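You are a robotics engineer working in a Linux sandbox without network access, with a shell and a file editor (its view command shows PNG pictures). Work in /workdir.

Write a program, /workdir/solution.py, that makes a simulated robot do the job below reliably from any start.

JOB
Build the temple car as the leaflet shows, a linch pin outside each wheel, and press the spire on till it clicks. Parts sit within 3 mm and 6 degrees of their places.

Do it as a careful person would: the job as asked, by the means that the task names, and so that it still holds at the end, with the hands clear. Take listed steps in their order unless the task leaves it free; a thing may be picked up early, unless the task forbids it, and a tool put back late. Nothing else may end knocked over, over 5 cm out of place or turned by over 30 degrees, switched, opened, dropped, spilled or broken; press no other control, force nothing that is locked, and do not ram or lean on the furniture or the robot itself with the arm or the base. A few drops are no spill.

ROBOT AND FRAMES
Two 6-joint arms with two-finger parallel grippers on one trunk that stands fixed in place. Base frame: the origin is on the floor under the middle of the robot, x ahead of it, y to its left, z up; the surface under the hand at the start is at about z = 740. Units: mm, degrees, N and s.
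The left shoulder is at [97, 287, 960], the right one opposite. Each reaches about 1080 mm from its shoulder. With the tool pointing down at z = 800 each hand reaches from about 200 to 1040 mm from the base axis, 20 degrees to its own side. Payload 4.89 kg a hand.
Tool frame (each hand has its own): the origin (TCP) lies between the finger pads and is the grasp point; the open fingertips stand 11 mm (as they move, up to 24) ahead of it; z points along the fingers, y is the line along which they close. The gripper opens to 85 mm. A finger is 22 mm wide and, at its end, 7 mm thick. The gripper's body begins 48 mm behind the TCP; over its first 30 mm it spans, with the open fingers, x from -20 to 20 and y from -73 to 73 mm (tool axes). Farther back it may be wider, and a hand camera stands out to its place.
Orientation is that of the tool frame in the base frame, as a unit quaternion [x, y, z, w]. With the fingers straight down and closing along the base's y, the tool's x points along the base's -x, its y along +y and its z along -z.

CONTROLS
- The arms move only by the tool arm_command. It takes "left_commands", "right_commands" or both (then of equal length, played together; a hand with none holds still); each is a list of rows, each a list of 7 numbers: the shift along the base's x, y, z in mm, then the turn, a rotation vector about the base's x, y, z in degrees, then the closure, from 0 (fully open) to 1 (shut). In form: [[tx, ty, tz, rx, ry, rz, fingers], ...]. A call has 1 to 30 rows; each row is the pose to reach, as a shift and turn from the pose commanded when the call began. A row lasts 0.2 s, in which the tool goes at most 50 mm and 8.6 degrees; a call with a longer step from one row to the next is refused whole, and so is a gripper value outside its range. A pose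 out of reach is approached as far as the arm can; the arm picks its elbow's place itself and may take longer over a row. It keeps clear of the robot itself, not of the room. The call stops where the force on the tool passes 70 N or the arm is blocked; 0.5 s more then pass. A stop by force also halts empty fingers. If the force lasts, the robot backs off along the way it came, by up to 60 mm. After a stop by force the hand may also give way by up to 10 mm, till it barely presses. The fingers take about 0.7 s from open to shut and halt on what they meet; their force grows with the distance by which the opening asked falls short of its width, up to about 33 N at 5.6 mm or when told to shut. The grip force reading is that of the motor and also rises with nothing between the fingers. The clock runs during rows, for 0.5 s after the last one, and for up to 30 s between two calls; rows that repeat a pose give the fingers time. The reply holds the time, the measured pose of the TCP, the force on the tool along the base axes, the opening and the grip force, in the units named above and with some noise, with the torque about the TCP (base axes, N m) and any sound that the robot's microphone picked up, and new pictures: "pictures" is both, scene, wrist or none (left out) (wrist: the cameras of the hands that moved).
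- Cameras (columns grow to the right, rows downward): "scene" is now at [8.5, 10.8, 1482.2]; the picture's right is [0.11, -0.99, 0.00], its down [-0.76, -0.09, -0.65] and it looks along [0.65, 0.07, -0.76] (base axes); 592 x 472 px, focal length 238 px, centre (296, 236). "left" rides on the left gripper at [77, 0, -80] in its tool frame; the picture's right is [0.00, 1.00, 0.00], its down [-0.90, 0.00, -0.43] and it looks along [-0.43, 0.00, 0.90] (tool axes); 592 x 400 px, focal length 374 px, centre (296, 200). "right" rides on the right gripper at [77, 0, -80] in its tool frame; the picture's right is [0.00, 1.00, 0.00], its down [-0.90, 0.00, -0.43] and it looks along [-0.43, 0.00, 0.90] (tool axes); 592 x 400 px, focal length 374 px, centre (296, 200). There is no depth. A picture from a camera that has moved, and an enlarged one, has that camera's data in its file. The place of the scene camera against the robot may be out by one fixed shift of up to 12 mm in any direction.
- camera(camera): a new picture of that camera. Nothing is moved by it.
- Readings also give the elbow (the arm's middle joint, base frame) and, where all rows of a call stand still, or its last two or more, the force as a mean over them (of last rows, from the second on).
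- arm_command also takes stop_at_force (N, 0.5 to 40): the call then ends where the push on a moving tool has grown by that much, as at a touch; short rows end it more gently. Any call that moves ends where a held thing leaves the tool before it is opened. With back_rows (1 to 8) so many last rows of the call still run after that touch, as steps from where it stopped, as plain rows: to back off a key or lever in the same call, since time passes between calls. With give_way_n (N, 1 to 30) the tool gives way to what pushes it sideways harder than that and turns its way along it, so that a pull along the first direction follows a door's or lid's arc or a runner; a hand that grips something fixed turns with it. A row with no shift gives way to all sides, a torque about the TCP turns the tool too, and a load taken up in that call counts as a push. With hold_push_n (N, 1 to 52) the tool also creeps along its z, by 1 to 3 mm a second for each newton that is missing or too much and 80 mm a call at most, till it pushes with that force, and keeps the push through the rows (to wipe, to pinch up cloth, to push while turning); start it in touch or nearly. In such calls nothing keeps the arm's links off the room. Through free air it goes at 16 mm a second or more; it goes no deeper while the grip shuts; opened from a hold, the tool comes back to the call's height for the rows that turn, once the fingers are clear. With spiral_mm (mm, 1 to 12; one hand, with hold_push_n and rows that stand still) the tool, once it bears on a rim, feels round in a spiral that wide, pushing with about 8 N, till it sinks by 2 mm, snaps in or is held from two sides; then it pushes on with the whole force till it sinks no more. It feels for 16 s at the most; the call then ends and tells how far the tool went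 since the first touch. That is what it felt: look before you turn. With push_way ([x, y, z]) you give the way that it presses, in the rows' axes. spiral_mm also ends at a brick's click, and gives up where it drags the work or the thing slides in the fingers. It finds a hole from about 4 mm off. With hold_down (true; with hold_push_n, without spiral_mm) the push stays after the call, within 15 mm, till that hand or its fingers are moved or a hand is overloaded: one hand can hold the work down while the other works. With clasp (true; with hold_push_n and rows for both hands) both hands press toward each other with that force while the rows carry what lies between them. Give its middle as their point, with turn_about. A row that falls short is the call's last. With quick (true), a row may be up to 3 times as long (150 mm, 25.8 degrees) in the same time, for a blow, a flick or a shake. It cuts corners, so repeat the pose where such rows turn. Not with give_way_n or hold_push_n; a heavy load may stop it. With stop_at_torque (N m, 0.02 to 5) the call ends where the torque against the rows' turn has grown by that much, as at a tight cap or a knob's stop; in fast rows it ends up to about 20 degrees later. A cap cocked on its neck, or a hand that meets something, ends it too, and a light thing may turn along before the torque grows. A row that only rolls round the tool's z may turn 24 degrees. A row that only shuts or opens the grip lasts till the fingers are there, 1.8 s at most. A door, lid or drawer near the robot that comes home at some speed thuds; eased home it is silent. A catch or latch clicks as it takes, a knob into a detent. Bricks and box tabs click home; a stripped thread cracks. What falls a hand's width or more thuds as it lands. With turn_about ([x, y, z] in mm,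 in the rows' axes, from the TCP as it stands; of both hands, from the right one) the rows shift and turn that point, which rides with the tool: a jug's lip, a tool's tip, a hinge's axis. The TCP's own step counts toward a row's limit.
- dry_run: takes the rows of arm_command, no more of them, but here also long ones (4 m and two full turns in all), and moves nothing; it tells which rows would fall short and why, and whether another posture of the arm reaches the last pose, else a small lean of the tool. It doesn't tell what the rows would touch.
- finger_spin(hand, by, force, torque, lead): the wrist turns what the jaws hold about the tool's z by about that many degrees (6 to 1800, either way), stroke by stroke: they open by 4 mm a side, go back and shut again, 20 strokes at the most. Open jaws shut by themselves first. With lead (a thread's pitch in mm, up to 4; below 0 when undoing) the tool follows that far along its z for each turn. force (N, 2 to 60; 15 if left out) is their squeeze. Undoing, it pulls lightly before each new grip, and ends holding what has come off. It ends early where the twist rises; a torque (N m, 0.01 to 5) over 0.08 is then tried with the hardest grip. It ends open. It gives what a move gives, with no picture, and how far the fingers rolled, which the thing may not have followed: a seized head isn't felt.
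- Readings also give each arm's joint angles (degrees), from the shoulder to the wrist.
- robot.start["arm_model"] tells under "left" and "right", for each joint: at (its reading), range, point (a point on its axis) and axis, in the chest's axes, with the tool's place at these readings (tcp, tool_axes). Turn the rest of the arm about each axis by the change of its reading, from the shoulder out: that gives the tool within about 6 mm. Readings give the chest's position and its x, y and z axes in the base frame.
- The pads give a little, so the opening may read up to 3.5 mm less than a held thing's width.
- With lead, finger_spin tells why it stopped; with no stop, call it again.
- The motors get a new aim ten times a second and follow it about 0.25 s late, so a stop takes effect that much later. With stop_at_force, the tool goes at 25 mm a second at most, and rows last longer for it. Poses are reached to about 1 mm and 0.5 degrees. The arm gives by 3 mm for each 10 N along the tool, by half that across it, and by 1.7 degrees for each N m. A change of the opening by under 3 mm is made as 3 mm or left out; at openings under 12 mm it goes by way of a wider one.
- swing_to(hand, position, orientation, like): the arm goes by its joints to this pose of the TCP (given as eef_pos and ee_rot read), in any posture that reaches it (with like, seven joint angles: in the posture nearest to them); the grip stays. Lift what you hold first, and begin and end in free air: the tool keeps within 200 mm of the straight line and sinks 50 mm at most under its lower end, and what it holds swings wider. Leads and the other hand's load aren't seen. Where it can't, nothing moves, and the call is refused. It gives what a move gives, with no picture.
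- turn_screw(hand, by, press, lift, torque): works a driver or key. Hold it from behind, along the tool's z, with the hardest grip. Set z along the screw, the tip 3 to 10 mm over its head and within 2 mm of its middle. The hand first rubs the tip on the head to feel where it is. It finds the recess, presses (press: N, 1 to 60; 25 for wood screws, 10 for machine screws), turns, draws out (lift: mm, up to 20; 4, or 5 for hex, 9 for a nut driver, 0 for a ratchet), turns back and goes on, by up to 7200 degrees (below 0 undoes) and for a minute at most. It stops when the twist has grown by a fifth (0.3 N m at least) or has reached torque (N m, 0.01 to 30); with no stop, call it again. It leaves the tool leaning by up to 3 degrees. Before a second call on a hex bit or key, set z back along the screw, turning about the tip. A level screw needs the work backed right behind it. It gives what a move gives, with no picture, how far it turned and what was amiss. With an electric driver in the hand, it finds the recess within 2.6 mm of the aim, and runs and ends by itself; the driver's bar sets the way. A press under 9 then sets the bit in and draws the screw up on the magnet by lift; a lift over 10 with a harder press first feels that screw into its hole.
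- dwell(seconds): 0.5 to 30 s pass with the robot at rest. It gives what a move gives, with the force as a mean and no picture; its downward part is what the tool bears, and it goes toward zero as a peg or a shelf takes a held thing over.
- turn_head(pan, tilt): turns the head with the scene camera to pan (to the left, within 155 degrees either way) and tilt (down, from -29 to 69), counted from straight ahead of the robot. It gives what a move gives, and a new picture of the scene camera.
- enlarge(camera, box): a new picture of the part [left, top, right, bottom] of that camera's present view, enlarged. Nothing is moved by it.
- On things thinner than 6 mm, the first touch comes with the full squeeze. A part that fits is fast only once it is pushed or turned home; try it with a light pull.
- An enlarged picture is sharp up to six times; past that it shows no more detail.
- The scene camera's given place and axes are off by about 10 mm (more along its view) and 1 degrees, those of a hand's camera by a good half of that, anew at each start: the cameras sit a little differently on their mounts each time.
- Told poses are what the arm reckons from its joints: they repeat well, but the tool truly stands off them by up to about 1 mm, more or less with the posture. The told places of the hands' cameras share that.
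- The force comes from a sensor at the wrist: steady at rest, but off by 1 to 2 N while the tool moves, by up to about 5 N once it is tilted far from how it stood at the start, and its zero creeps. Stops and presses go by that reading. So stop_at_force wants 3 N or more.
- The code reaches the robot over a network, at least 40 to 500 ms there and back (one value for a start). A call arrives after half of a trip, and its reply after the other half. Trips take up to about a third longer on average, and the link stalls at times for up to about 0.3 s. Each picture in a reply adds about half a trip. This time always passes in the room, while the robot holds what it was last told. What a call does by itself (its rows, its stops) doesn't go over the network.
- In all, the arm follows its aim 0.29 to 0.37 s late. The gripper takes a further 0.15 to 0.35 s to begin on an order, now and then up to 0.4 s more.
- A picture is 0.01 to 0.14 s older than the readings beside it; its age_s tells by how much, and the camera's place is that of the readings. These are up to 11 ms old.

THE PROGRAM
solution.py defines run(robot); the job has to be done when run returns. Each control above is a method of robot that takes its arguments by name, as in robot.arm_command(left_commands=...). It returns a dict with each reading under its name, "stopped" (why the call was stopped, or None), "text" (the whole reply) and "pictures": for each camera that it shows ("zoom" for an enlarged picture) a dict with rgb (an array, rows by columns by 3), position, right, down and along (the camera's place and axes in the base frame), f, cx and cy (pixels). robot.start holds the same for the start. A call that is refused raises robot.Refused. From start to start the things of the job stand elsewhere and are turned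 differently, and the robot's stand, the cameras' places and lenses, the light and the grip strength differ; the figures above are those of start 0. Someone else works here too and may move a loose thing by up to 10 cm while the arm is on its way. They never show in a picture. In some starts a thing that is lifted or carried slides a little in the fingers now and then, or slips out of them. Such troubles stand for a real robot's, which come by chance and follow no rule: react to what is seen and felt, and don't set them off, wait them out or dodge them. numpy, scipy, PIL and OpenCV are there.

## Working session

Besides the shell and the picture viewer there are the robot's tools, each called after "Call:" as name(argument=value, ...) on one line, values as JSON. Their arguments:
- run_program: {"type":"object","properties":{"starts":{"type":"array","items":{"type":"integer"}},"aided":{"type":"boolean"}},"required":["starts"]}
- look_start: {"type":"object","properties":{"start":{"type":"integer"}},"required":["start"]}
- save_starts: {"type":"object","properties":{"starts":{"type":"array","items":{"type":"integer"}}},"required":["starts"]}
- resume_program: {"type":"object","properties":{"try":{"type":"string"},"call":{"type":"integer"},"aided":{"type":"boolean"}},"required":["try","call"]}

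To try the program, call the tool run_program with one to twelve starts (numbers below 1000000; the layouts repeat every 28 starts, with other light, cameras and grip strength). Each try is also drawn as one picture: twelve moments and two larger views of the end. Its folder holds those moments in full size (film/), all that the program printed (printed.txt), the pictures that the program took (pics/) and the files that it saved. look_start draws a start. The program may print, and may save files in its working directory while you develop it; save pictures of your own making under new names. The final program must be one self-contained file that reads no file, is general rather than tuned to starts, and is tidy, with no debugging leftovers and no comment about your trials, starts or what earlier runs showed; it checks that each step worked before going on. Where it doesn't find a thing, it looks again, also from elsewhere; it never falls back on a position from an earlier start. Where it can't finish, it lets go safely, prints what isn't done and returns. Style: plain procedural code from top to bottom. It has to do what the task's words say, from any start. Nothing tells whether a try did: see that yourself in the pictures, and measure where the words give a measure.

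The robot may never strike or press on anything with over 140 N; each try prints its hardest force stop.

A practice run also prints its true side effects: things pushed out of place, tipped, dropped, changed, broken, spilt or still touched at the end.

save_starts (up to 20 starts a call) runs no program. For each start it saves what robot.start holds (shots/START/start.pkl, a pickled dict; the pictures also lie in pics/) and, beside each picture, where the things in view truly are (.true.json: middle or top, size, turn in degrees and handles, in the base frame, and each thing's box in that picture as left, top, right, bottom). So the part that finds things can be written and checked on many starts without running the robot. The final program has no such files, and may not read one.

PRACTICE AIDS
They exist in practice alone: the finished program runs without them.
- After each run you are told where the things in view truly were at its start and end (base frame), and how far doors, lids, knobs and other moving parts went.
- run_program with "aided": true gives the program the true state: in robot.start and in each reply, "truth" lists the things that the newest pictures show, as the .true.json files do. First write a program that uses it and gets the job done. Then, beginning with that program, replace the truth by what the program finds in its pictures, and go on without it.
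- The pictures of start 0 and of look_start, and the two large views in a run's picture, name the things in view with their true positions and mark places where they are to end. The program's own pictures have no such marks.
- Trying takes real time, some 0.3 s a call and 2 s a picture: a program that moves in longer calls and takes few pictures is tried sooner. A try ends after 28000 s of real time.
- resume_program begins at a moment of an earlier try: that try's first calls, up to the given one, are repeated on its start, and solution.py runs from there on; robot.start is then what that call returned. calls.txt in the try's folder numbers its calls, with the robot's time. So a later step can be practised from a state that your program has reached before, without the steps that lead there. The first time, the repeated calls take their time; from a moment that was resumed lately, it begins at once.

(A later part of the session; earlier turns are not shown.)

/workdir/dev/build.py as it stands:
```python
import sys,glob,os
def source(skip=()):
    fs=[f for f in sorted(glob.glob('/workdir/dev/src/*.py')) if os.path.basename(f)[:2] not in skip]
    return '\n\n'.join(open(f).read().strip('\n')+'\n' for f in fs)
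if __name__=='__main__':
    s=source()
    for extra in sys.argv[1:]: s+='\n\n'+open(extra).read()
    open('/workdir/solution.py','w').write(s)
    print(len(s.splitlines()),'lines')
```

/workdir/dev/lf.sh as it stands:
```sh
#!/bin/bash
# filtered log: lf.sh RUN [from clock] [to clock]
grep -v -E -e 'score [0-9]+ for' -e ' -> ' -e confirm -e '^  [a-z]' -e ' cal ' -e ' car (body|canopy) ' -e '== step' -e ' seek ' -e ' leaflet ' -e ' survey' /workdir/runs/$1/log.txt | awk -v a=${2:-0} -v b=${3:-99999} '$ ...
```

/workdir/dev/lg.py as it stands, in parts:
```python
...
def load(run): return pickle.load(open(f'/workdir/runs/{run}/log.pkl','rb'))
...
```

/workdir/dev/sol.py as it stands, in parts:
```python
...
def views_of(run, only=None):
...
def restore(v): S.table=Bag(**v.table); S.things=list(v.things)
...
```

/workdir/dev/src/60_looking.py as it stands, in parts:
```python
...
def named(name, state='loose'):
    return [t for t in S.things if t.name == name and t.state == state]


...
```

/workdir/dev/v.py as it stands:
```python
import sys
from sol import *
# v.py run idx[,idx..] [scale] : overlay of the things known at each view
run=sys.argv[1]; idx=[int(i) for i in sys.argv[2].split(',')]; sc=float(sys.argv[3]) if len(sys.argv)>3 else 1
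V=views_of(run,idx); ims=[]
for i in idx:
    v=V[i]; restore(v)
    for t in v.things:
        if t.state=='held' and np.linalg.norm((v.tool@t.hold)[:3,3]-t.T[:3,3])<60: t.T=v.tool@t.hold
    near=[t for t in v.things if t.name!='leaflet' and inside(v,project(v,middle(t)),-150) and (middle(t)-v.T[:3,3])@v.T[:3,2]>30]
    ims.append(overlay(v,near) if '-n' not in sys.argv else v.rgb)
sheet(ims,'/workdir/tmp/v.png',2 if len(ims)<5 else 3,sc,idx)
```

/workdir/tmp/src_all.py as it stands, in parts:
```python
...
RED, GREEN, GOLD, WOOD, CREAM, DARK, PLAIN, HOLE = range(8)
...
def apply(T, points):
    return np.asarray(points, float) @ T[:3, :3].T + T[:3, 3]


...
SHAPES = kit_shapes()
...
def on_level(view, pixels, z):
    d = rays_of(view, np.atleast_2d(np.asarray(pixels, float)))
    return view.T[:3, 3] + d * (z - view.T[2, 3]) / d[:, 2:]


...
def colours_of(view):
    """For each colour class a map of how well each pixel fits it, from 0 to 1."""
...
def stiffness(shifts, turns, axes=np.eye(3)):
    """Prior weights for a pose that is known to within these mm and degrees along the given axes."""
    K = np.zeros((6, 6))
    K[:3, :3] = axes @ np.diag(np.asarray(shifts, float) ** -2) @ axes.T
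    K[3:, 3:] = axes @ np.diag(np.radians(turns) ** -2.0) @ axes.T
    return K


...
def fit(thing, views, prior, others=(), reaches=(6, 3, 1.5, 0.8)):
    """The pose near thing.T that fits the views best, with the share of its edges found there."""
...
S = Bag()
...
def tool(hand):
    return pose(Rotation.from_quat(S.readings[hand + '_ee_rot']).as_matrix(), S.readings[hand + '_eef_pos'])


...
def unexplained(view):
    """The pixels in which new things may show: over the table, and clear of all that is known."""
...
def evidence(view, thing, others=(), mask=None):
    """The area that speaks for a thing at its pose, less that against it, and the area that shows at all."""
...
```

View /workdir/runs/018_start41/film.png

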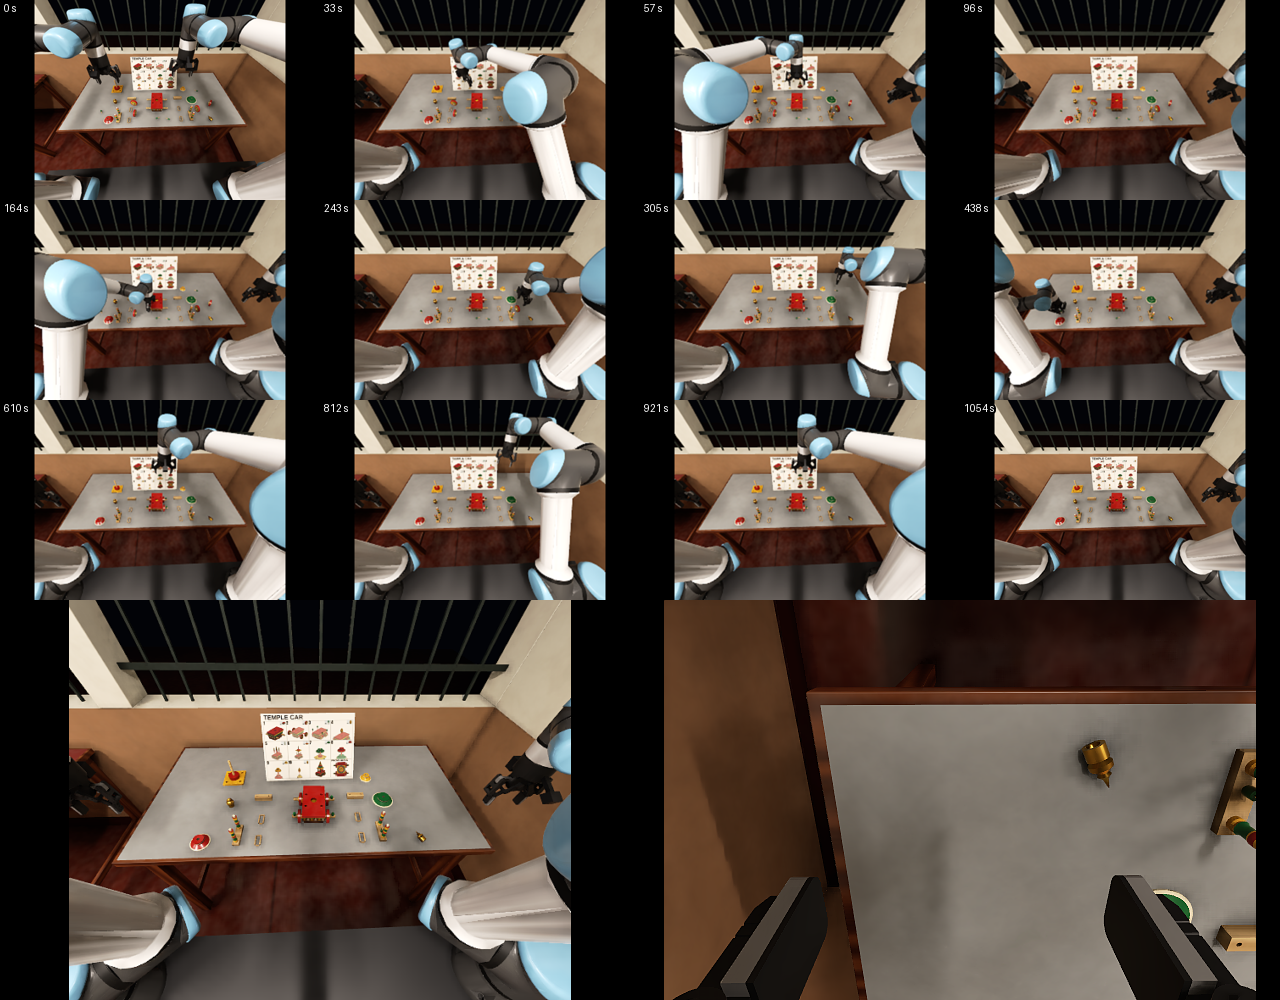

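```bash
cd /workdir/dev; cat sol.py | head -70; cat > /tmp/a.py <<'E'
from sol import *
vs = views_of('018_start41')
seen=set()
for i,d in enumerate(vs):
    if i<78: continue
    pins=[tuple(np.round(t['middle']).astype(int)) for t in (d['truth'] or []) if 'pin' in t['name'] and 'middle' in t]
    new=[p for p in pins if p not in seen]
    seen|=set(pins)
    if new: print(i,d['hand'],d['clock'],d['caller'][-3:],new)
E
python3 - < /tmp/a.py; grep -n -A28 '569.2 c224' ../runs/018_start41/log.txt | sed -e 's/  */ /g' | cut -c1-150
```

```text
import build, pickle
exec(compile(build.source(),'/workdir/tmp/src_all.py','exec'))
open('/workdir/tmp/src_all.py','w').write(build.source())
from lg import load, sheet
def overlay(view,things,others=(),match=0,scale=1,crop=None):
    im=np.ascontiguousarray(view.rgb.copy()); off=np.zeros(2)
    if crop is not None:
        px=np.concatenate([project(view,apply(t.T,t.shape.skin)) for t in things]); lo=np.maximum(px.min(0)-8,0).astype(int); hi=np.minimum(px.max(0)+8,im.shape[1::-1]).astype(int)
        if (hi-lo).min()>4: im=im[lo[1]:hi[1],lo[0]:hi[0]]; off=lo
        scale=min(crop[0]/im.shape[1],crop[1]/im.shape[0])
    if scale!=1: im=cv2.resize(im,None,fx=scale,fy=scale,interpolation=cv2.INTER_CUBIC)
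    for t in things:
        e=visible_edges(view,t,[o for o in list(things)+list(others) if o is not t])
        if not len(e.points): continue
        px=project(view,apply(t.T,e.points))
        for p in px: cv2.circle(im,tuple(int(v) for v in ((p-off)*scale-0.5)*16),16,(0,255,255),-1,cv2.LINE_AA,4)
        if match:
            q,w=match_edges(view,e,t.T,match)
            for p,k in zip(q,w):
                if k>0.3: cv2.circle(im,tuple(int(v) for v in ((p-off)*scale-0.5)*16),14,(255,0,255),-1,cv2.LINE_AA,4)
    return im
def classimg(view):
    m=colours_of(view); pal=np.array([[255,0,0],[0,200,0],[255,200,0],[0,120,255],[255,255,255]],np.float32)
    k=m[:5].argmax(0); return (pal[k]*m[:5].max(0)[...,None]).astype(np.uint8)
def views_of(run, only=None):
    out=[]; f=open(f'/workdir/runs/{run}/views.pkl','rb')
    while True:
        try: d=pickle.load(f)
        except Exception: break
        if only is not None and len(out) not in only: out.append(None); continue
        v=Bag(**d)
        for M in (v.T,v.told): u,_,w=np.linalg.svd(M[:3,:3]); M[:3,:3]=u@w
        v.rgb=cv2.imdecode(v.png,1); v.colours=None
        v.fingers=[Bag(shape=finger_shape(round(v.width,1)),T=v.tool)] if v.width is not None else []
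        v.things=[Bag(shape=SHAPES[t['name']],share=0,**t) for t in v.things]
        out.append(v)
    return out
def restore(v): S.table=Bag(**v.table); S.things=list(v.things)
def revive(run,i):
    """planner state as at a logged view"""
    v=views_of(run,[i])[i]; restore(v); S.body=named('body','base')[0]; S.slots=leaflet_steps(); S.site=None
    S.aim={h:rest_pose(h) for h in HANDS}; S.held={h:None for h in HANDS}; S.opening={h:85.2 for h in HANDS}; S.readings={}
    for h in HANDS: S.readings.update({h+'_eef_pos':S.aim[h][:3,3],h+'_ee_rot':Rotation.from_matrix(S.aim[h][:3,:3]).as_quat(),h+'_grip_width':85.2})
    for t in S.things:
        t.tries=0; t.stuck=False
        if t.state=='mounted': min((s for s in S.slots if s.name==t.name),key=lambda s:distance(s.seat,t.seat)).part=t
    return v
339: 569.2 c224 v80 TROUBLE stopped in row 7 (right hand): the held thing left the tool; the commanded pose is now the measured one 
340: 569.2 c224 v80 == step pin
341- 571.0 c226 v81 confirm pillar rack [ 510.3 -279.5 746.3] moved [ 0.3 1. -0. ] agree 0.94 share 0.99 76
342- 571.0 c226 v81 confirm pin rack [ 701.4 -203.2 750.8] moved [ 1.5 0.3 -0. ] agree 0.93 share 0.61 109
343- 571.0 c226 v81 confirm wheel rack [ 485.5 -198.7 744.3] moved [ 1.3 0.1 -0. ] agree 0.63 share 0.52 69
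344- 571.0 c226 v81 confirm wheel rack [ 586. -198. 744.3] moved [ 3.4 0.8 -0. ] agree 0.58 share 0.49 71
345- 571.0 c226 v81 confirm pillar [ 540.1 -279.6 787.3] moved [ 0.1 -0.2 -0. ] agree 0.56 share 0.84 145
346- 571.0 c226 v81 confirm pillar [ 479.7 -279.4 787.3] moved [ 0.1 0.4 -0. ] agree 0.59 share 0.84 148
347- 573.5 c228 v82 confirm green tier [ 680.2 -328.1 752.3] moved [ 0.9 -0.5 -0. ] agree 0.84 share 0.92 233
348- 573.5 c228 v82 confirm pillar rack [ 510.2 -279.4 746.3] moved [-0.1 0.1 0. ] agree 0.94 share 1.0 48
349- 573.5 c228 v82 confirm pin rack [ 700.2 -203.4 750.8] moved [-1.2 -0.2 -0. ] agree 0.9 share 0.88 102
350- 573.5 c228 v82 confirm yellow tier [ 825.6 -276.5 752.3] moved [ 1. -0.2 -0. ] agree 0.89 share 0.93 184
351- 573.5 c228 v82 confirm wheel rack [ 485.9 -198.1 744.3] moved [ 0.4 0.6 -0. ] agree 0.54 share 0.72 71
352- 573.5 c228 v82 confirm wheel rack [ 584.7 -199. 744.3] moved [-1.3 -1. -0. ] agree 0.74 share 0.67 72
353- 573.5 c228 v82 confirm spire [ 479.4 -425. 753.2] moved [0.9 0.2 0. ] agree 0.74 share 0.79 78
354- 573.5 c228 v82 confirm pillar [ 540.1 -280.1 787.3] moved [ 0. -0.5 -0. ] agree 0.35 share 0.56 87
355- 573.5 c228 v82 confirm pillar [ 479.5 -279.5 787.3] moved [-0.2 -0.1 -0. ] agree 0.36 share 0.6 88
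356- 590.3 c233 v90 leaflet [819. -6. 740.] 1.5 30.4
357- 590.3 c233 v90 canopy 1.0 [838. 360. 795.] score 5812 for 33928 of 37974 share 0.91 1524
358- 590.3 c233 v90 canopy -0.4 [802. 337. 766.] score 3055 for 4543 of 26153 share 0.11 1042
359- 590.3 c233 v90 -> canopy
360- 590.3 c233 v90 green tier 1.0 [ 680. -327. 752.] score 7975 for 23377 of 27563 share 0.97 909
361- 590.3 c233 v90 green tier -1.0 [ 664. -322. 752.] score 5419 for 12020 of 29412 share 0.13 507
362- 590.3 c233 v90 -> green tier
363- 590.3 c233 v90 pillar rack 1.0 [509. 280. 746.] score 3648 for 6504 of 8709 share 0.86 154
364- 590.3 c233 v90 pin rack 1.0 [501. 281. 751.] score 3116 for 5317 of 7756 share 0.49 205
365- 590.3 c233 v90 -> pillar rack
366- 590.3 c233 v90 pillar rack 1.0 [ 510. -279. 746.] score 2639 for 4815 of 6427 share 0.77 121
367- 590.3 c233 v90 pin rack 1.0 [ 502. -279. 751.] score 2362 for 3980 of 5902 share 0.3 178
368- 590.3 c233 v90 -> pillar rackTraceback (most recent call last):
  File "<stdin>", line 6, in <module>
TypeError: 'Bag' object is not subscriptable
```

```bash
cd /workdir/dev; cat > /tmp/a.py <<'E'
from sol import *
vs = views_of('018_start41')
print(vs[81].truth[:2])
seen=set()
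for i,d in enumerate(vs):
    if i<78: continue
    pins=[tuple(int(x) for x in np.round(t['middle'])) for t in (d.truth or []) if 'pin' in t['name'] and 'middle' in t]
    new=[p for p in pins if p not in seen]
    seen|=set(pins)
    if new: print(i,d.hand,d.clock,d.caller[-3:],new)
E
python3 - < /tmp/a.py; tail -8 ../runs/018_start41/printed.txt | cut -c1-200; ls ../runs/018_start41/ ../runs/018_start41/film
```

```text
[]
Setback: no pin is to be seen on the table
Setback: no pin is to be seen on the table
Setback: no pin is to be seen on the table
Setback: no pin is to be seen on the table
Setback: no pin is to be seen on the table
Setback: no pin is to be seen on the table
Setback: no pin is to be seen on the table
Not done: pin not mounted; urn not mounted; pillar not mounted; pillar not mounted; pillar not mounted; pillar not mounted; canopy not mounted; green tier not mounted; red tier not mounted; yellow tie
../runs/018_start41/:
calls.txt
film
film.png
log.txt
pics
printed.txt
solution.py
views.pkl

../runs/018_start41/film:
00_0s.png
01_33s.png
02_57s.png
03_96s.png
04_164s.png
05_243s.png
06_305s.png
07_438s.png
08_610s.png
09_812s.png
10_921s.png
11_1054s.png
```

```bash
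cd /workdir/dev; cat > /tmp/a.py <<'E'
from sol import *
vs = views_of('018_start41')
print([len(v.truth or []) for v in vs][60:110])
print(vs[80].tool.round(2), vs[80].truth)
E
python3 - < /tmp/a.py; sed -n 220,228p ../runs/018_start41/calls.txt | cut -c1-200; python3 v.py 018_start41 81,82,91,92,93,94 1 -n
```

```text
[16, 16, 16, 16, 16, 16, 16, 16, 16, 16, 16, 16, 16, 16, 16, 16, 16, 16, 16, 16, 16, 0, 0, 0, 0, 0, 0, 0, 0, 0, 0, 0, 0, 0, 0, 0, 0, 0, 0, 0, 0, 0, 0, 0, 0, 0, 0, 0, 0, 0]
[[-8.600e-01  5.100e-01  0.000e+00  5.463e+02]
 [ 5.100e-01  8.600e-01 -0.000e+00 -3.655e+02]
 [-0.000e+00  0.000e+00 -1.000e+00  8.060e+02]
 [ 0.000e+00  0.000e+00  0.000e+00  1.000e+00]] [{'name': 'car body', 'centre': [619.0, -16.0, 779.0], 'size': [176.0, 162.0, 78.0], 'yaw': -92.0, 'tilt': 0, 'foot_top_z': [740.0, 818.0]}, {'name': 'car wheel', 'centre': [575.0, 42.0, 771.0], 'size': [22.0, 57.0, 57.0], 'yaw': 88.0, 'tilt': 6, 'foot_top_z': [740.0, 803.0]}, {'name': 'linch pin', 'centre': [570.0, -91.0, 777.0], 'size': [12.0, 12.0, 35.0], 'yaw': 74.0, 'tilt': 4, 'foot_top_z': [760.0, 795.0]}, {'name': 'car pillar', 'centre': [480.0, 280.0, 787.0], 'size': [16.0, 16.0, 90.0], 'yaw': -90.0, 'tilt': 0, 'foot_top_z': [742.0, 832.0]}, {'name': 'car wheel', 'centre': [667.0, 39.0, 771.0], 'size': [22.0, 57.0, 57.0], 'yaw': -92.0, 'tilt': 1, 'foot_top_z': [742.0, 800.0]}, {'name': 'linch pin', 'centre': [536.0, -359.0, 786.0], 'size': [12.0, 12.0, 35.0], 'yaw': -121.0, 'tilt': 90, 'foot_top_z': [778.0, 793.0]}, {'name': 'car pillar', 'centre': [540.0, 280.0, 787.0], 'size': [16.0, 16.0, 90.0], 'yaw': -90.0, 'tilt': 0, 'foot_top_z': [742.0, 832.0]}, {'name': 'car wheel', 'centre': [571.0, -71.0, 771.0], 'size': [22.0, 57.0, 57.0], 'yaw': 88.0, 'tilt': 1, 'foot_top_z': [742.0, 800.0]}, {'name':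 'car pillar', 'centre': [480.0, -280.0, 787.0], 'size': [16.0, 16.0, 90.0], 'yaw': -90.0, 'tilt': 0, 'foot_top_z': [742.0, 832.0]}, {'name': 'car wheel', 'centre': [663.0, -74.0, 771.0], 'size': [22.0, 57.0, 57.0], 'yaw': 88.0, 'tilt': 15, 'foot_top_z': [736.0, 806.0]}, {'name': 'car pillar', 'centre': [540.0, -280.0, 787.0], 'size': [16.0, 16.0, 90.0], 'yaw': -90.0, 'tilt': 0, 'foot_top_z': [742.0, 832.0]}, {'name': 'little brass urn', 'centre': [664.0, 339.0, 765.0], 'size': [32.0, 32.0, 51.0], 'yaw': -141.0, 'tilt': 0, 'foot_top_z': [740.0, 791.0]}, {'name': 'car canopy', 'centre': [838.0, 360.0, 795.0], 'size': [94.0, 94.0, 111.0], 'yaw': 92.0, 'tilt': 0, 'foot_top_z': [740.0, 851.0]}, {'name': 'green roof tier', 'centre': [679.0, -328.0, 752.0], 'size': [89.0, 89.0, 24.0], 'yaw': 152.0, 'tilt': 0, 'foot_top_z': [740.0, 764.0]}, {'name': 'red roof tier', 'centre': [485.0, 417.0, 752.0], 'size': [71.0, 71.0, 24.0], 'yaw': -21.0, 'tilt': 0, 'foot_top_z': [740.0, 764.0]}, {'name': 'yellow roof tier', 'centre': [824.0, -277.0, 752.0], 'size': [54.0, 54.0, 24.0], 'yaw': -68.0, 'tilt': 0, 'foot_top_z': [740.0, 764.0]}]
220 561.9 s arm_command
221 563.6 s arm_command
222 565.9 s arm_command
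223 566.1 s enlarge
224 569.2 s arm_command
225 571.0 s arm_command
226 571.1 s camera
227 573.5 s arm_command
228 573.6 s camera
```

View /workdir/tmp/v.png

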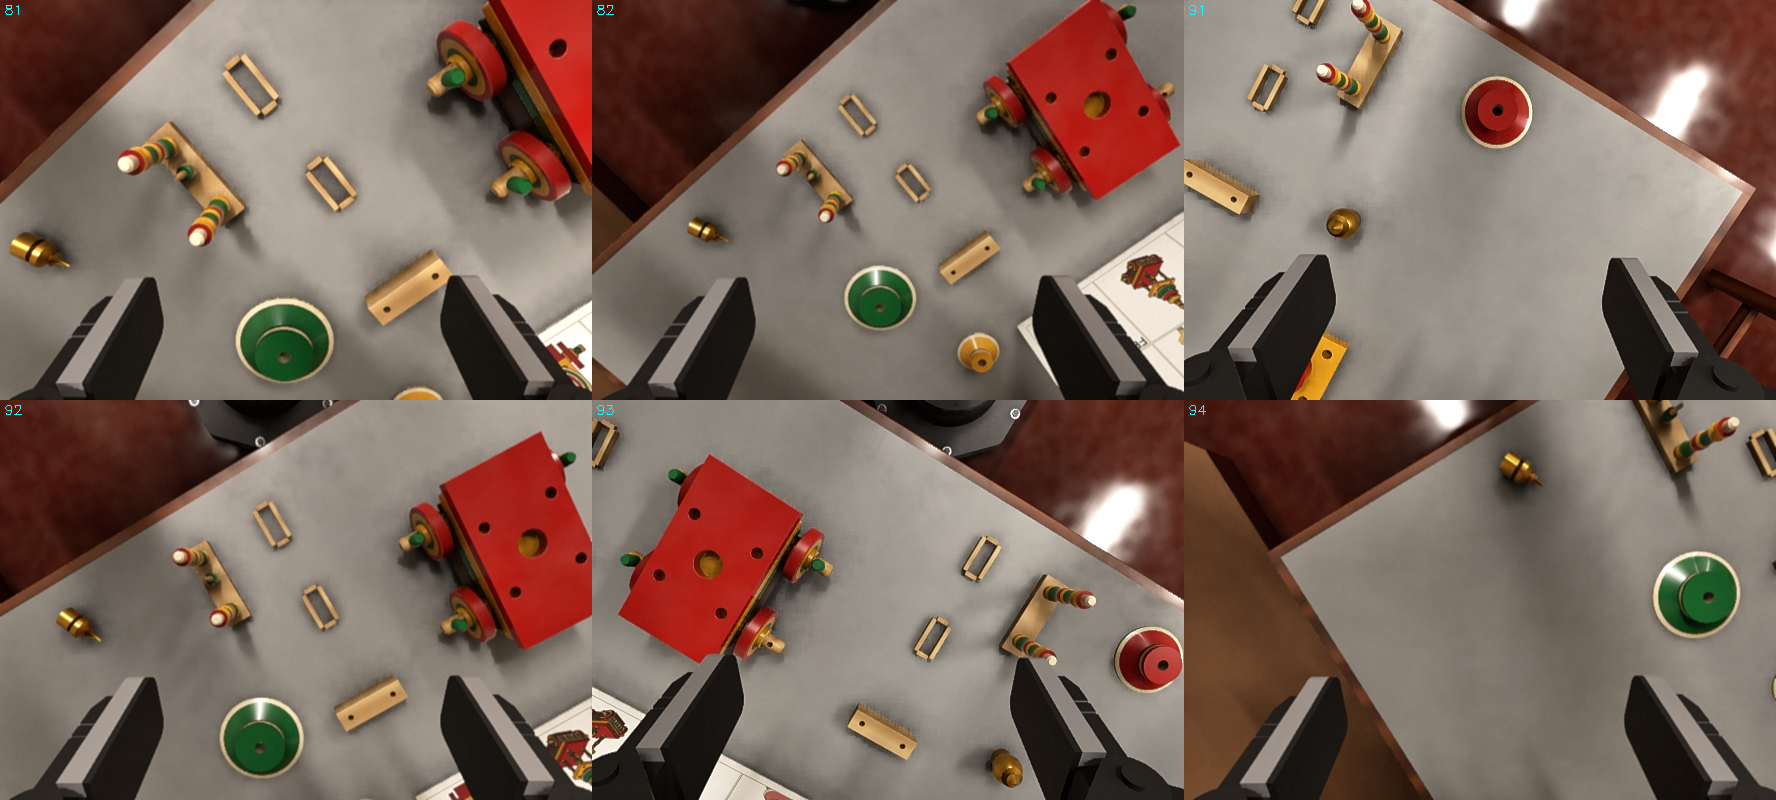

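```bash
cd /workdir/dev; W=200 ./lf.sh 018_start31 135 215; W=200 ./lf.sh 018_start38 925 1010;  W=200 ./lf.sh 018_start33 385 420; python3 v.py 018_start31 23,25 1.3
```

```text
 144.7 c50 v23 pick left pin [539.8 142.2 745.7] give gap 13.35 open 15.8 yaw 121.97 slant 0.0
 144.7 c51 v23 stop: stopped in row 14 (left hand): the force on the tool changed by as much as was asked; the commanded {'left': [-0.9, 0.3, 1.0]}
 150.8 c51 v23 TROUBLE the fingers met something on the way to the pin 
 153.9 c52 v23 site [-20. 0. 0.] 0.0 -4.0 ['pin']
 153.9 c52 v23 move aside pin [540. 142. 746.] 2
 156.1 c54 v24 pick left pin [539.9 142.7 745.7] give gap 13.37 open 15.8 yaw 122.24 slant 0.0
 156.1 c55 v24 stop: stopped in row 13 (left hand): the force on the tool changed by as much as was asked; the commanded {'left': [-0.7, 0.2, 1.5]}
 162.1 c55 v24 TROUBLE the fingers met something on the way to the pin 
 165.2 c56 v24 site [-20. 0. 0.] 0.0 -4.0 ['pin']
 165.2 c56 v24 move aside pin [540. 143. 746.] 2
 167.3 c58 v25 pick left pin [540. 142.3 745.7] give gap 13.21 open 15.8 yaw 122.01 slant 0.0
 167.3 c59 v25 stop: stopped in row 14 (left hand): the force on the tool changed by as much as was asked; the commanded {'left': [-0.7, 0.2, 1.5]}
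 173.2 c59 v25 TROUBLE the fingers met something on the way to the pin 
 176.3 c60 v25 site [-20. 0. 0.] 0.0 -4.0 ['pin']
 176.3 c60 v25 move aside pin [540. 142. 746.] 1
 182.2 c62 v26 shove left pin [539.97 142.34 745.73] [43. 0. 0.]
 202.1 c69 v27 site [-20. 0. 0.] 0.0 -4.0 ['pin']
 202.1 c69 v27 move aside pin [583. 142. 746.] 1
 931.6 c386 v135 pick right yellow tier [ 539.1 -468.3 752. ] mount gap 40.0 open 39 yaw -165.0 slant 0.0
 941.2 c390 v136 load right right yellow tier share 0.94 185 moved [ 0.95 0.04 -0.52] [-0.15 -0.33 -0.02] w 27.4
 946.0 c392 v137 mount right yellow tier 16 gap 14.15 yaw -114.93
 948.7 c394 v138 load right right yellow tier share 0.88 180 moved [ 0.08 0.08 -0.04] [0.18 0.19 0.01] w 27.4
 952.5 c395 v138 insert yellow tier (0, 0) out 1.16 at [-0.28 -0.27] F [ 0.4 -0.5 2.2]
 956.5 c398 v139 seated yellow tier 16 share 0.79 n 190 score 1.75 at [-0.17 -0.4 1.2 ] tilt 0.1
 956.5 c398 v139 move aside spire [1150. 279. 753.] 0
 956.5 c398 v139 TROUBLE the spire cannot be got at where it lies 
 956.5 c398 v139 site [0. 0. 0.] 0.0 0.0 []
 956.5 c398 v139 move aside spire [ 702. -265. 753.] 2
 962.4 c400 v140 pick right spire [ 702. -265.4 752.9] spare gap 21.41 open 35 yaw -170.51 slant 5.0
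 971.8 c404 v141 load right right spire share 0.6 109 moved [-0.97 -0.05 0.72] [-0. 1.02 -1.34] w 23.8
 971.8 c404 v141 put down spire [ 614.55 -148.09 750.9 ]
 974.7 c406 v142 load right right spire share 0.72 110 moved [-0.55 -0.12 0.63] [-0. -0.45 0.21] w 23.8
 985.3 c413 v144 pick right spire [ 593.9 -161.3 752.9] give gap 33.42 open 33 yaw -149.09 slant 5.0
 994.5 c417 v145 load right right spire share 0.87 112 moved [0.19 0.04 0.21] [ 0. 0.04 -0.26] w 20.5
 994.5 c417 v145 meeting right [ 637. -235. 805.] [-0.29 0.64 0.71] [-0.3 0.64 -0.71]
 999.5 c419 v146 load right right spire share 0.89 112 moved [ 0.06 -0.01 0.02] [0. 0.08 0.12] w 20.5
1006.5 c421 v147 load right left spire share 0.85 55 moved [-0.17 -0.45 0.05] [0. 0.48 0.34] w 20.5
 395.0 c151 v55 pick right pin [ 918. -390.8 745.9] give gap 40.0 open 15.8 yaw 106.68 slant 0.0
 403.6 c154 v55 TROUBLE the fingers shut to 0 mm on the pin 
 419.8 c158 v56 pick left pin [814.7 227.3 745.9] give gap 12.48 open 15.8 yaw 178.2 slant 0.0
```

View /workdir/tmp/v.png

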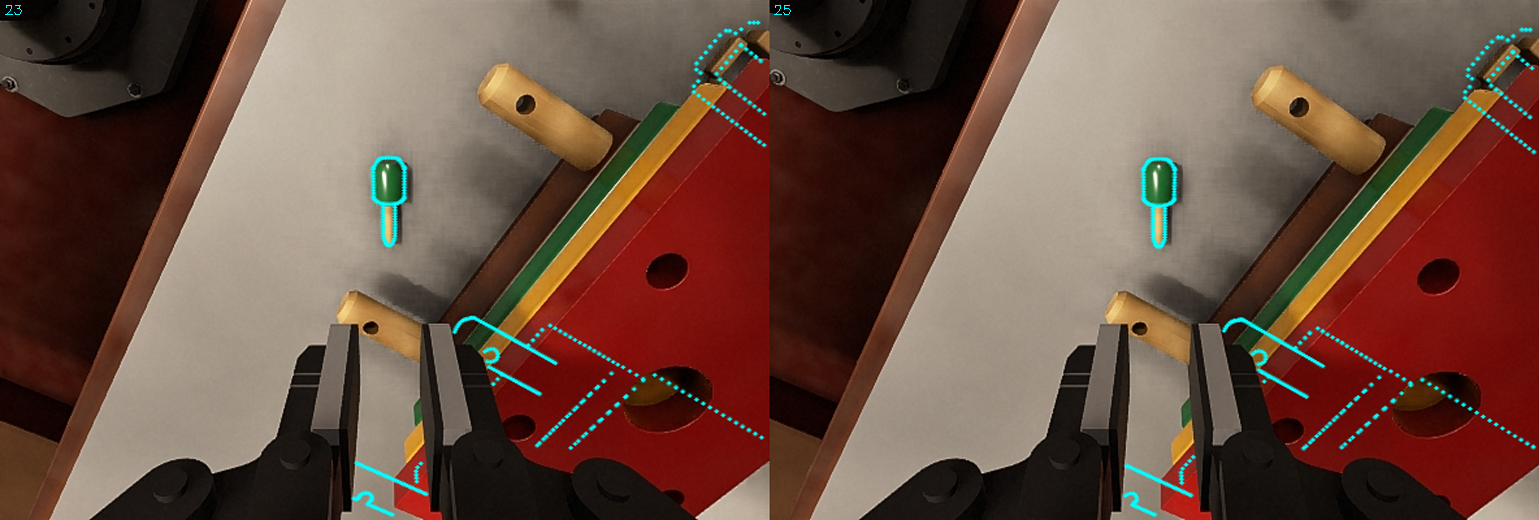

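```bash
cd /workdir/dev; cat > /tmp/a.py <<'E'
from sol import *
for run in ['018_start31','018_start33','018_start28','018_start29','018_start30','018_start32','018_start34','018_start35','018_start38','018_start39','018_start40']:
    f=open(f'/workdir/runs/{run}/views.pkl','rb'); i=0; last=None; out=[]
    while True:
        try: d=pickle.load(f)
        except Exception: break
        b=[t for t in (d['truth'] or []) if t['name']=='car body']
        m=[t for t in d['things'] if t['state']=='base']
        if b and m and i>14:
            e=np.linalg.norm(apply(m[0]['T'],SHAPES['body'].centre)[:2]-b[0]['centre'][:2])
            if e>3: out.append((i,int(e),d['caller'][-3]))
        i+=1
    print(run,out)
E
python3 - < /tmp/a.py; W=200 ./lf.sh 018_start31 182 290; grep -n 'spire' ../runs/018_start38/log.txt | sed -e 's/  */ /g' | cut -c1-130 | head -12
```

```text
018_start31 [(23, 92, 'pick'), (24, 92, 'pick'), (25, 92, 'pick'), (26, 92, 'shove'), (27, 92, 'shove'), (28, 92, 'shove'), (29, 92, 'view_of')]
018_start33 [(106, 7, 'view_of'), (109, 4, 'view_of')]
018_start28 []
018_start29 []
018_start30 []
018_start32 []
018_start34 []
018_start35 []
018_start38 []
018_start39 []
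018_start40 []
 182.2 c62 v26 shove left pin [539.97 142.34 745.73] [43. 0. 0.]
 202.1 c69 v27 site [-20. 0. 0.] 0.0 -4.0 ['pin']
 202.1 c69 v27 move aside pin [583. 142. 746.] 1
 217.9 c71 v28 site [-20. 0. 0.] 0.0 -5.0 []
 222.8 c73 v29 site [ 24.27 -80.92 0.2 ] 1.15 -5.0 []
 247.0 c84 v32 slid True False [-0.87 0.9 -0.2 ] 0.43
 247.0 c84 v32 site [0. 0. 0.] 0.0 1.2 []
 271.7 c92 v35 seated pin 4 None
 271.7 c92 v35 seated pin 5 None
 271.7 c92 v35 seated pin 6 None
 271.7 c92 v35 seated pin 7 None
 278.4 c94 v36 pick left wheel [790.8 187.8 768.8] mount gap 19.41 open 68.5 yaw -86.86 slant 0.0
 288.6 c98 v37 load left left wheel share 0.89 310 moved [-0.4 0. 0.5] [-0. -0.13 -0.15] w 56.9
84: 108.8 c47 v22 spire 0.1 [1150. 279. 753.] score 205 for 180 of 476 share 0.68 44
88: 108.8 c47 v22 -> spire
97: 108.8 c47 v22 spire 0.1 [1146. 317. 753.] score 111 for 80 of 731 share 0.51 51
106: 108.8 c47 v22 spire 0.1 [ 702. -265. 753.] score 1229 for 3482 of 4183 share 0.6 290
108: 108.8 c47 v22 spire 1.0 [ 713. -259. 763.] score 805 for 1759 of 3399 share 0.38 150
110: 108.8 c47 v22 -> spire
121: 108.8 c47 v22 spire 0.1 [712. 119. 753.] score 1148 for 2460 of 4152 share 0.22 233
122: 108.8 c47 v22 spire 1.0 [720. 124. 763.] score 1061 for 2453 of 2920 share 0.54 98
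130: 108.8 c47 v22 spire 0.1 [1148. 277. 753.] score 23 for 1 of 19 share 0.91 23
135: 108.8 c47 v22 spire 0.1 [1146. 388. 753.] score 35 for 38 of 492 share 0.44 25
141: 108.8 c47 v22 spire 1.0 [ 533. -343. 763.] score 164 for -44 of 456 share 0.17 53
166: spire [1150. 279. 753.] tilt 85 0.68 
```

```bash
cd /workdir/dev; export OMP_NUM_THREADS=1; cat > /tmp/a.py <<'E'
from sol import *
rows=[]
for run in ['018_start31','018_start33','018_start28','018_start29','018_start34','018_start38','018_start40','018_start41']:
    vs=views_of(run)
    for i,v in enumerate(vs):
        if v.hand=='scene' or v.caller[-3] not in ('pick','shove','put_down','slide_body'): continue
        restore(v); b=named('body','base')
        if not b: continue
        b=b[0]; others=[t for t in S.things if t is not b]
        f,s=evidence(v,b,others)
        m=unexplained(v)&(colours_of(v)[RED]>0.5)
        n,l,st,ce=cv2.connectedComponentsWithStats(m.astype(np.uint8))
        pl=on_level(v,ce,S.table.z+40); ar=st[:,4]*(np.linalg.norm(pl-v.T[:3,3],axis=1)/v.f)**2
        big=ar[1:].max(initial=0)
        sh=fit(b,[v],stiffness([1,1,.15],[.03,.03,1]),others,(3,1.5,0.8)) if s>300 else None
        rows.append((run,i,round(s),round(f/max(s,1),2),round(big),sh and round(sh.share,2),sh and sh.count))
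        v.colours=None
print(len(rows))
print('low agreement',[r for r in rows if r[2]>300 and r[3]<0.7])
print('low share',[r for r in rows if r[2]>300 and r[5]<0.5])
print('big red',[r for r in rows if r[4]>600])
E
python3 - < /tmp/a.py
```

```text
211
low agreement [('018_start31', 23, 7989, np.float64(0.14), 6832, 0.0, 216), ('018_start31', 24, 7749, np.float64(0.14), 6702, 0.0, 212), ('018_start31', 25, 6872, np.float64(0.24), 6840, 0.01, 209), ('018_start31', 26, 972, np.float64(-0.04), 3953, 0.08, 51), ('018_start31', 27, 2009, np.float64(-0.74), 3829, 0.0, 140), ('018_start31', 28, 10894, np.float64(0.46), 7790, 0.0, 240), ('018_start31', 31, 13660, np.float64(0.66), 0, 0.8, 488), ('018_start31', 67, 6394, np.float64(0.02), 5, 0.83, 116), ('018_start28', 89, 2625, np.float64(0.54), 0, 0.39, 51), ('018_start28', 99, 1077, np.float64(0.17), 0, 0.25, 44), ('018_start28', 111, 1936, np.float64(0.63), 0, 0.48, 23), ('018_start29', 26, 2518, np.float64(0.67), 0, 0.66, 97), ('018_start29', 96, 3896, np.float64(0.59), 0, 0.78, 89), ('018_start29', 101, 2240, np.float64(0.64), 0, 0.61, 49), ('018_start29', 106, 1023, np.float64(0.64), 0, 0.88, 40), ('018_start29', 136, 845, np.float64(0.57), 0, 0.39, 31), ('018_start34', 105, 1040, np.float64(0.68), 28, 0.66, 76), ('018_start38', 66, 1202, np.float64(0.5), 0, 0.75, 89), ('018_start40', 35, 1209, np.float64(0.37), 196, 0.79, 116), ('018_start40', 61, 4037, np.float64(0.68), 0, 0.68, 162), ('018_start40', 85, 438, np.float64(0.67), 0, 0.68, 50), ('018_start40', 107, 2866, np.float64(0.63), 0, 0.78, 69), ('018_start41', 54, 2785, np.float64(0.53), 0, 0.62, 167)]
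low share [('018_start31', 23, 7989, np.float64(0.14), 6832, 0.0, 216), ('018_start31', 24, 7749, np.float64(0.14), 6702, 0.0, 212), ('018_start31', 25, 6872, np.float64(0.24), 6840, 0.01, 209), ('018_start31', 26, 972, np.float64(-0.04), 3953, 0.08, 51), ('018_start31', 27, 2009, np.float64(-0.74), 3829, 0.0, 140), ('018_start31', 28, 10894, np.float64(0.46), 7790, 0.0, 240), ('018_start28', 89, 2625, np.float64(0.54), 0, 0.39, 51), ('018_start28', 99, 1077, np.float64(0.17), 0, 0.25, 44), ('018_start28', 111, 1936, np.float64(0.63), 0, 0.48, 23), ('018_start29', 50, 4712, np.float64(0.72), 0, 0.47, 98), ('018_start29', 136, 845, np.float64(0.57), 0, 0.39, 31), ('018_start34', 64, 5707, np.float64(0.91), 0, 0.41, 86)]
big red [('018_start31', 23, 7989, np.float64(0.14), 6832, 0.0, 216), ('018_start31', 24, 7749, np.float64(0.14), 6702, 0.0, 212), ('018_start31', 25, 6872, np.float64(0.24), 6840, 0.01, 209), ('018_start31', 26, 972, np.float64(-0.04), 3953, 0.08, 51), ('018_start31', 27, 2009, np.float64(-0.74), 3829, 0.0, 140), ('018_start31', 28, 10894, np.float64(0.46), 7790, 0.0, 240), ('018_start31', 87, 2190, np.float64(1.0), 875, 0.87, 102), ('018_start31', 108, 0, np.float64(0.0), 662, None, None), ('018_start33', 149, 0, np.float64(0.0), 1051, None, None), ('018_start29', 27, 0, np.float64(0.0), 2023, None, None), ('018_start41', 28, 2544, np.float64(0.97), 1046, 0.88, 174)]
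```

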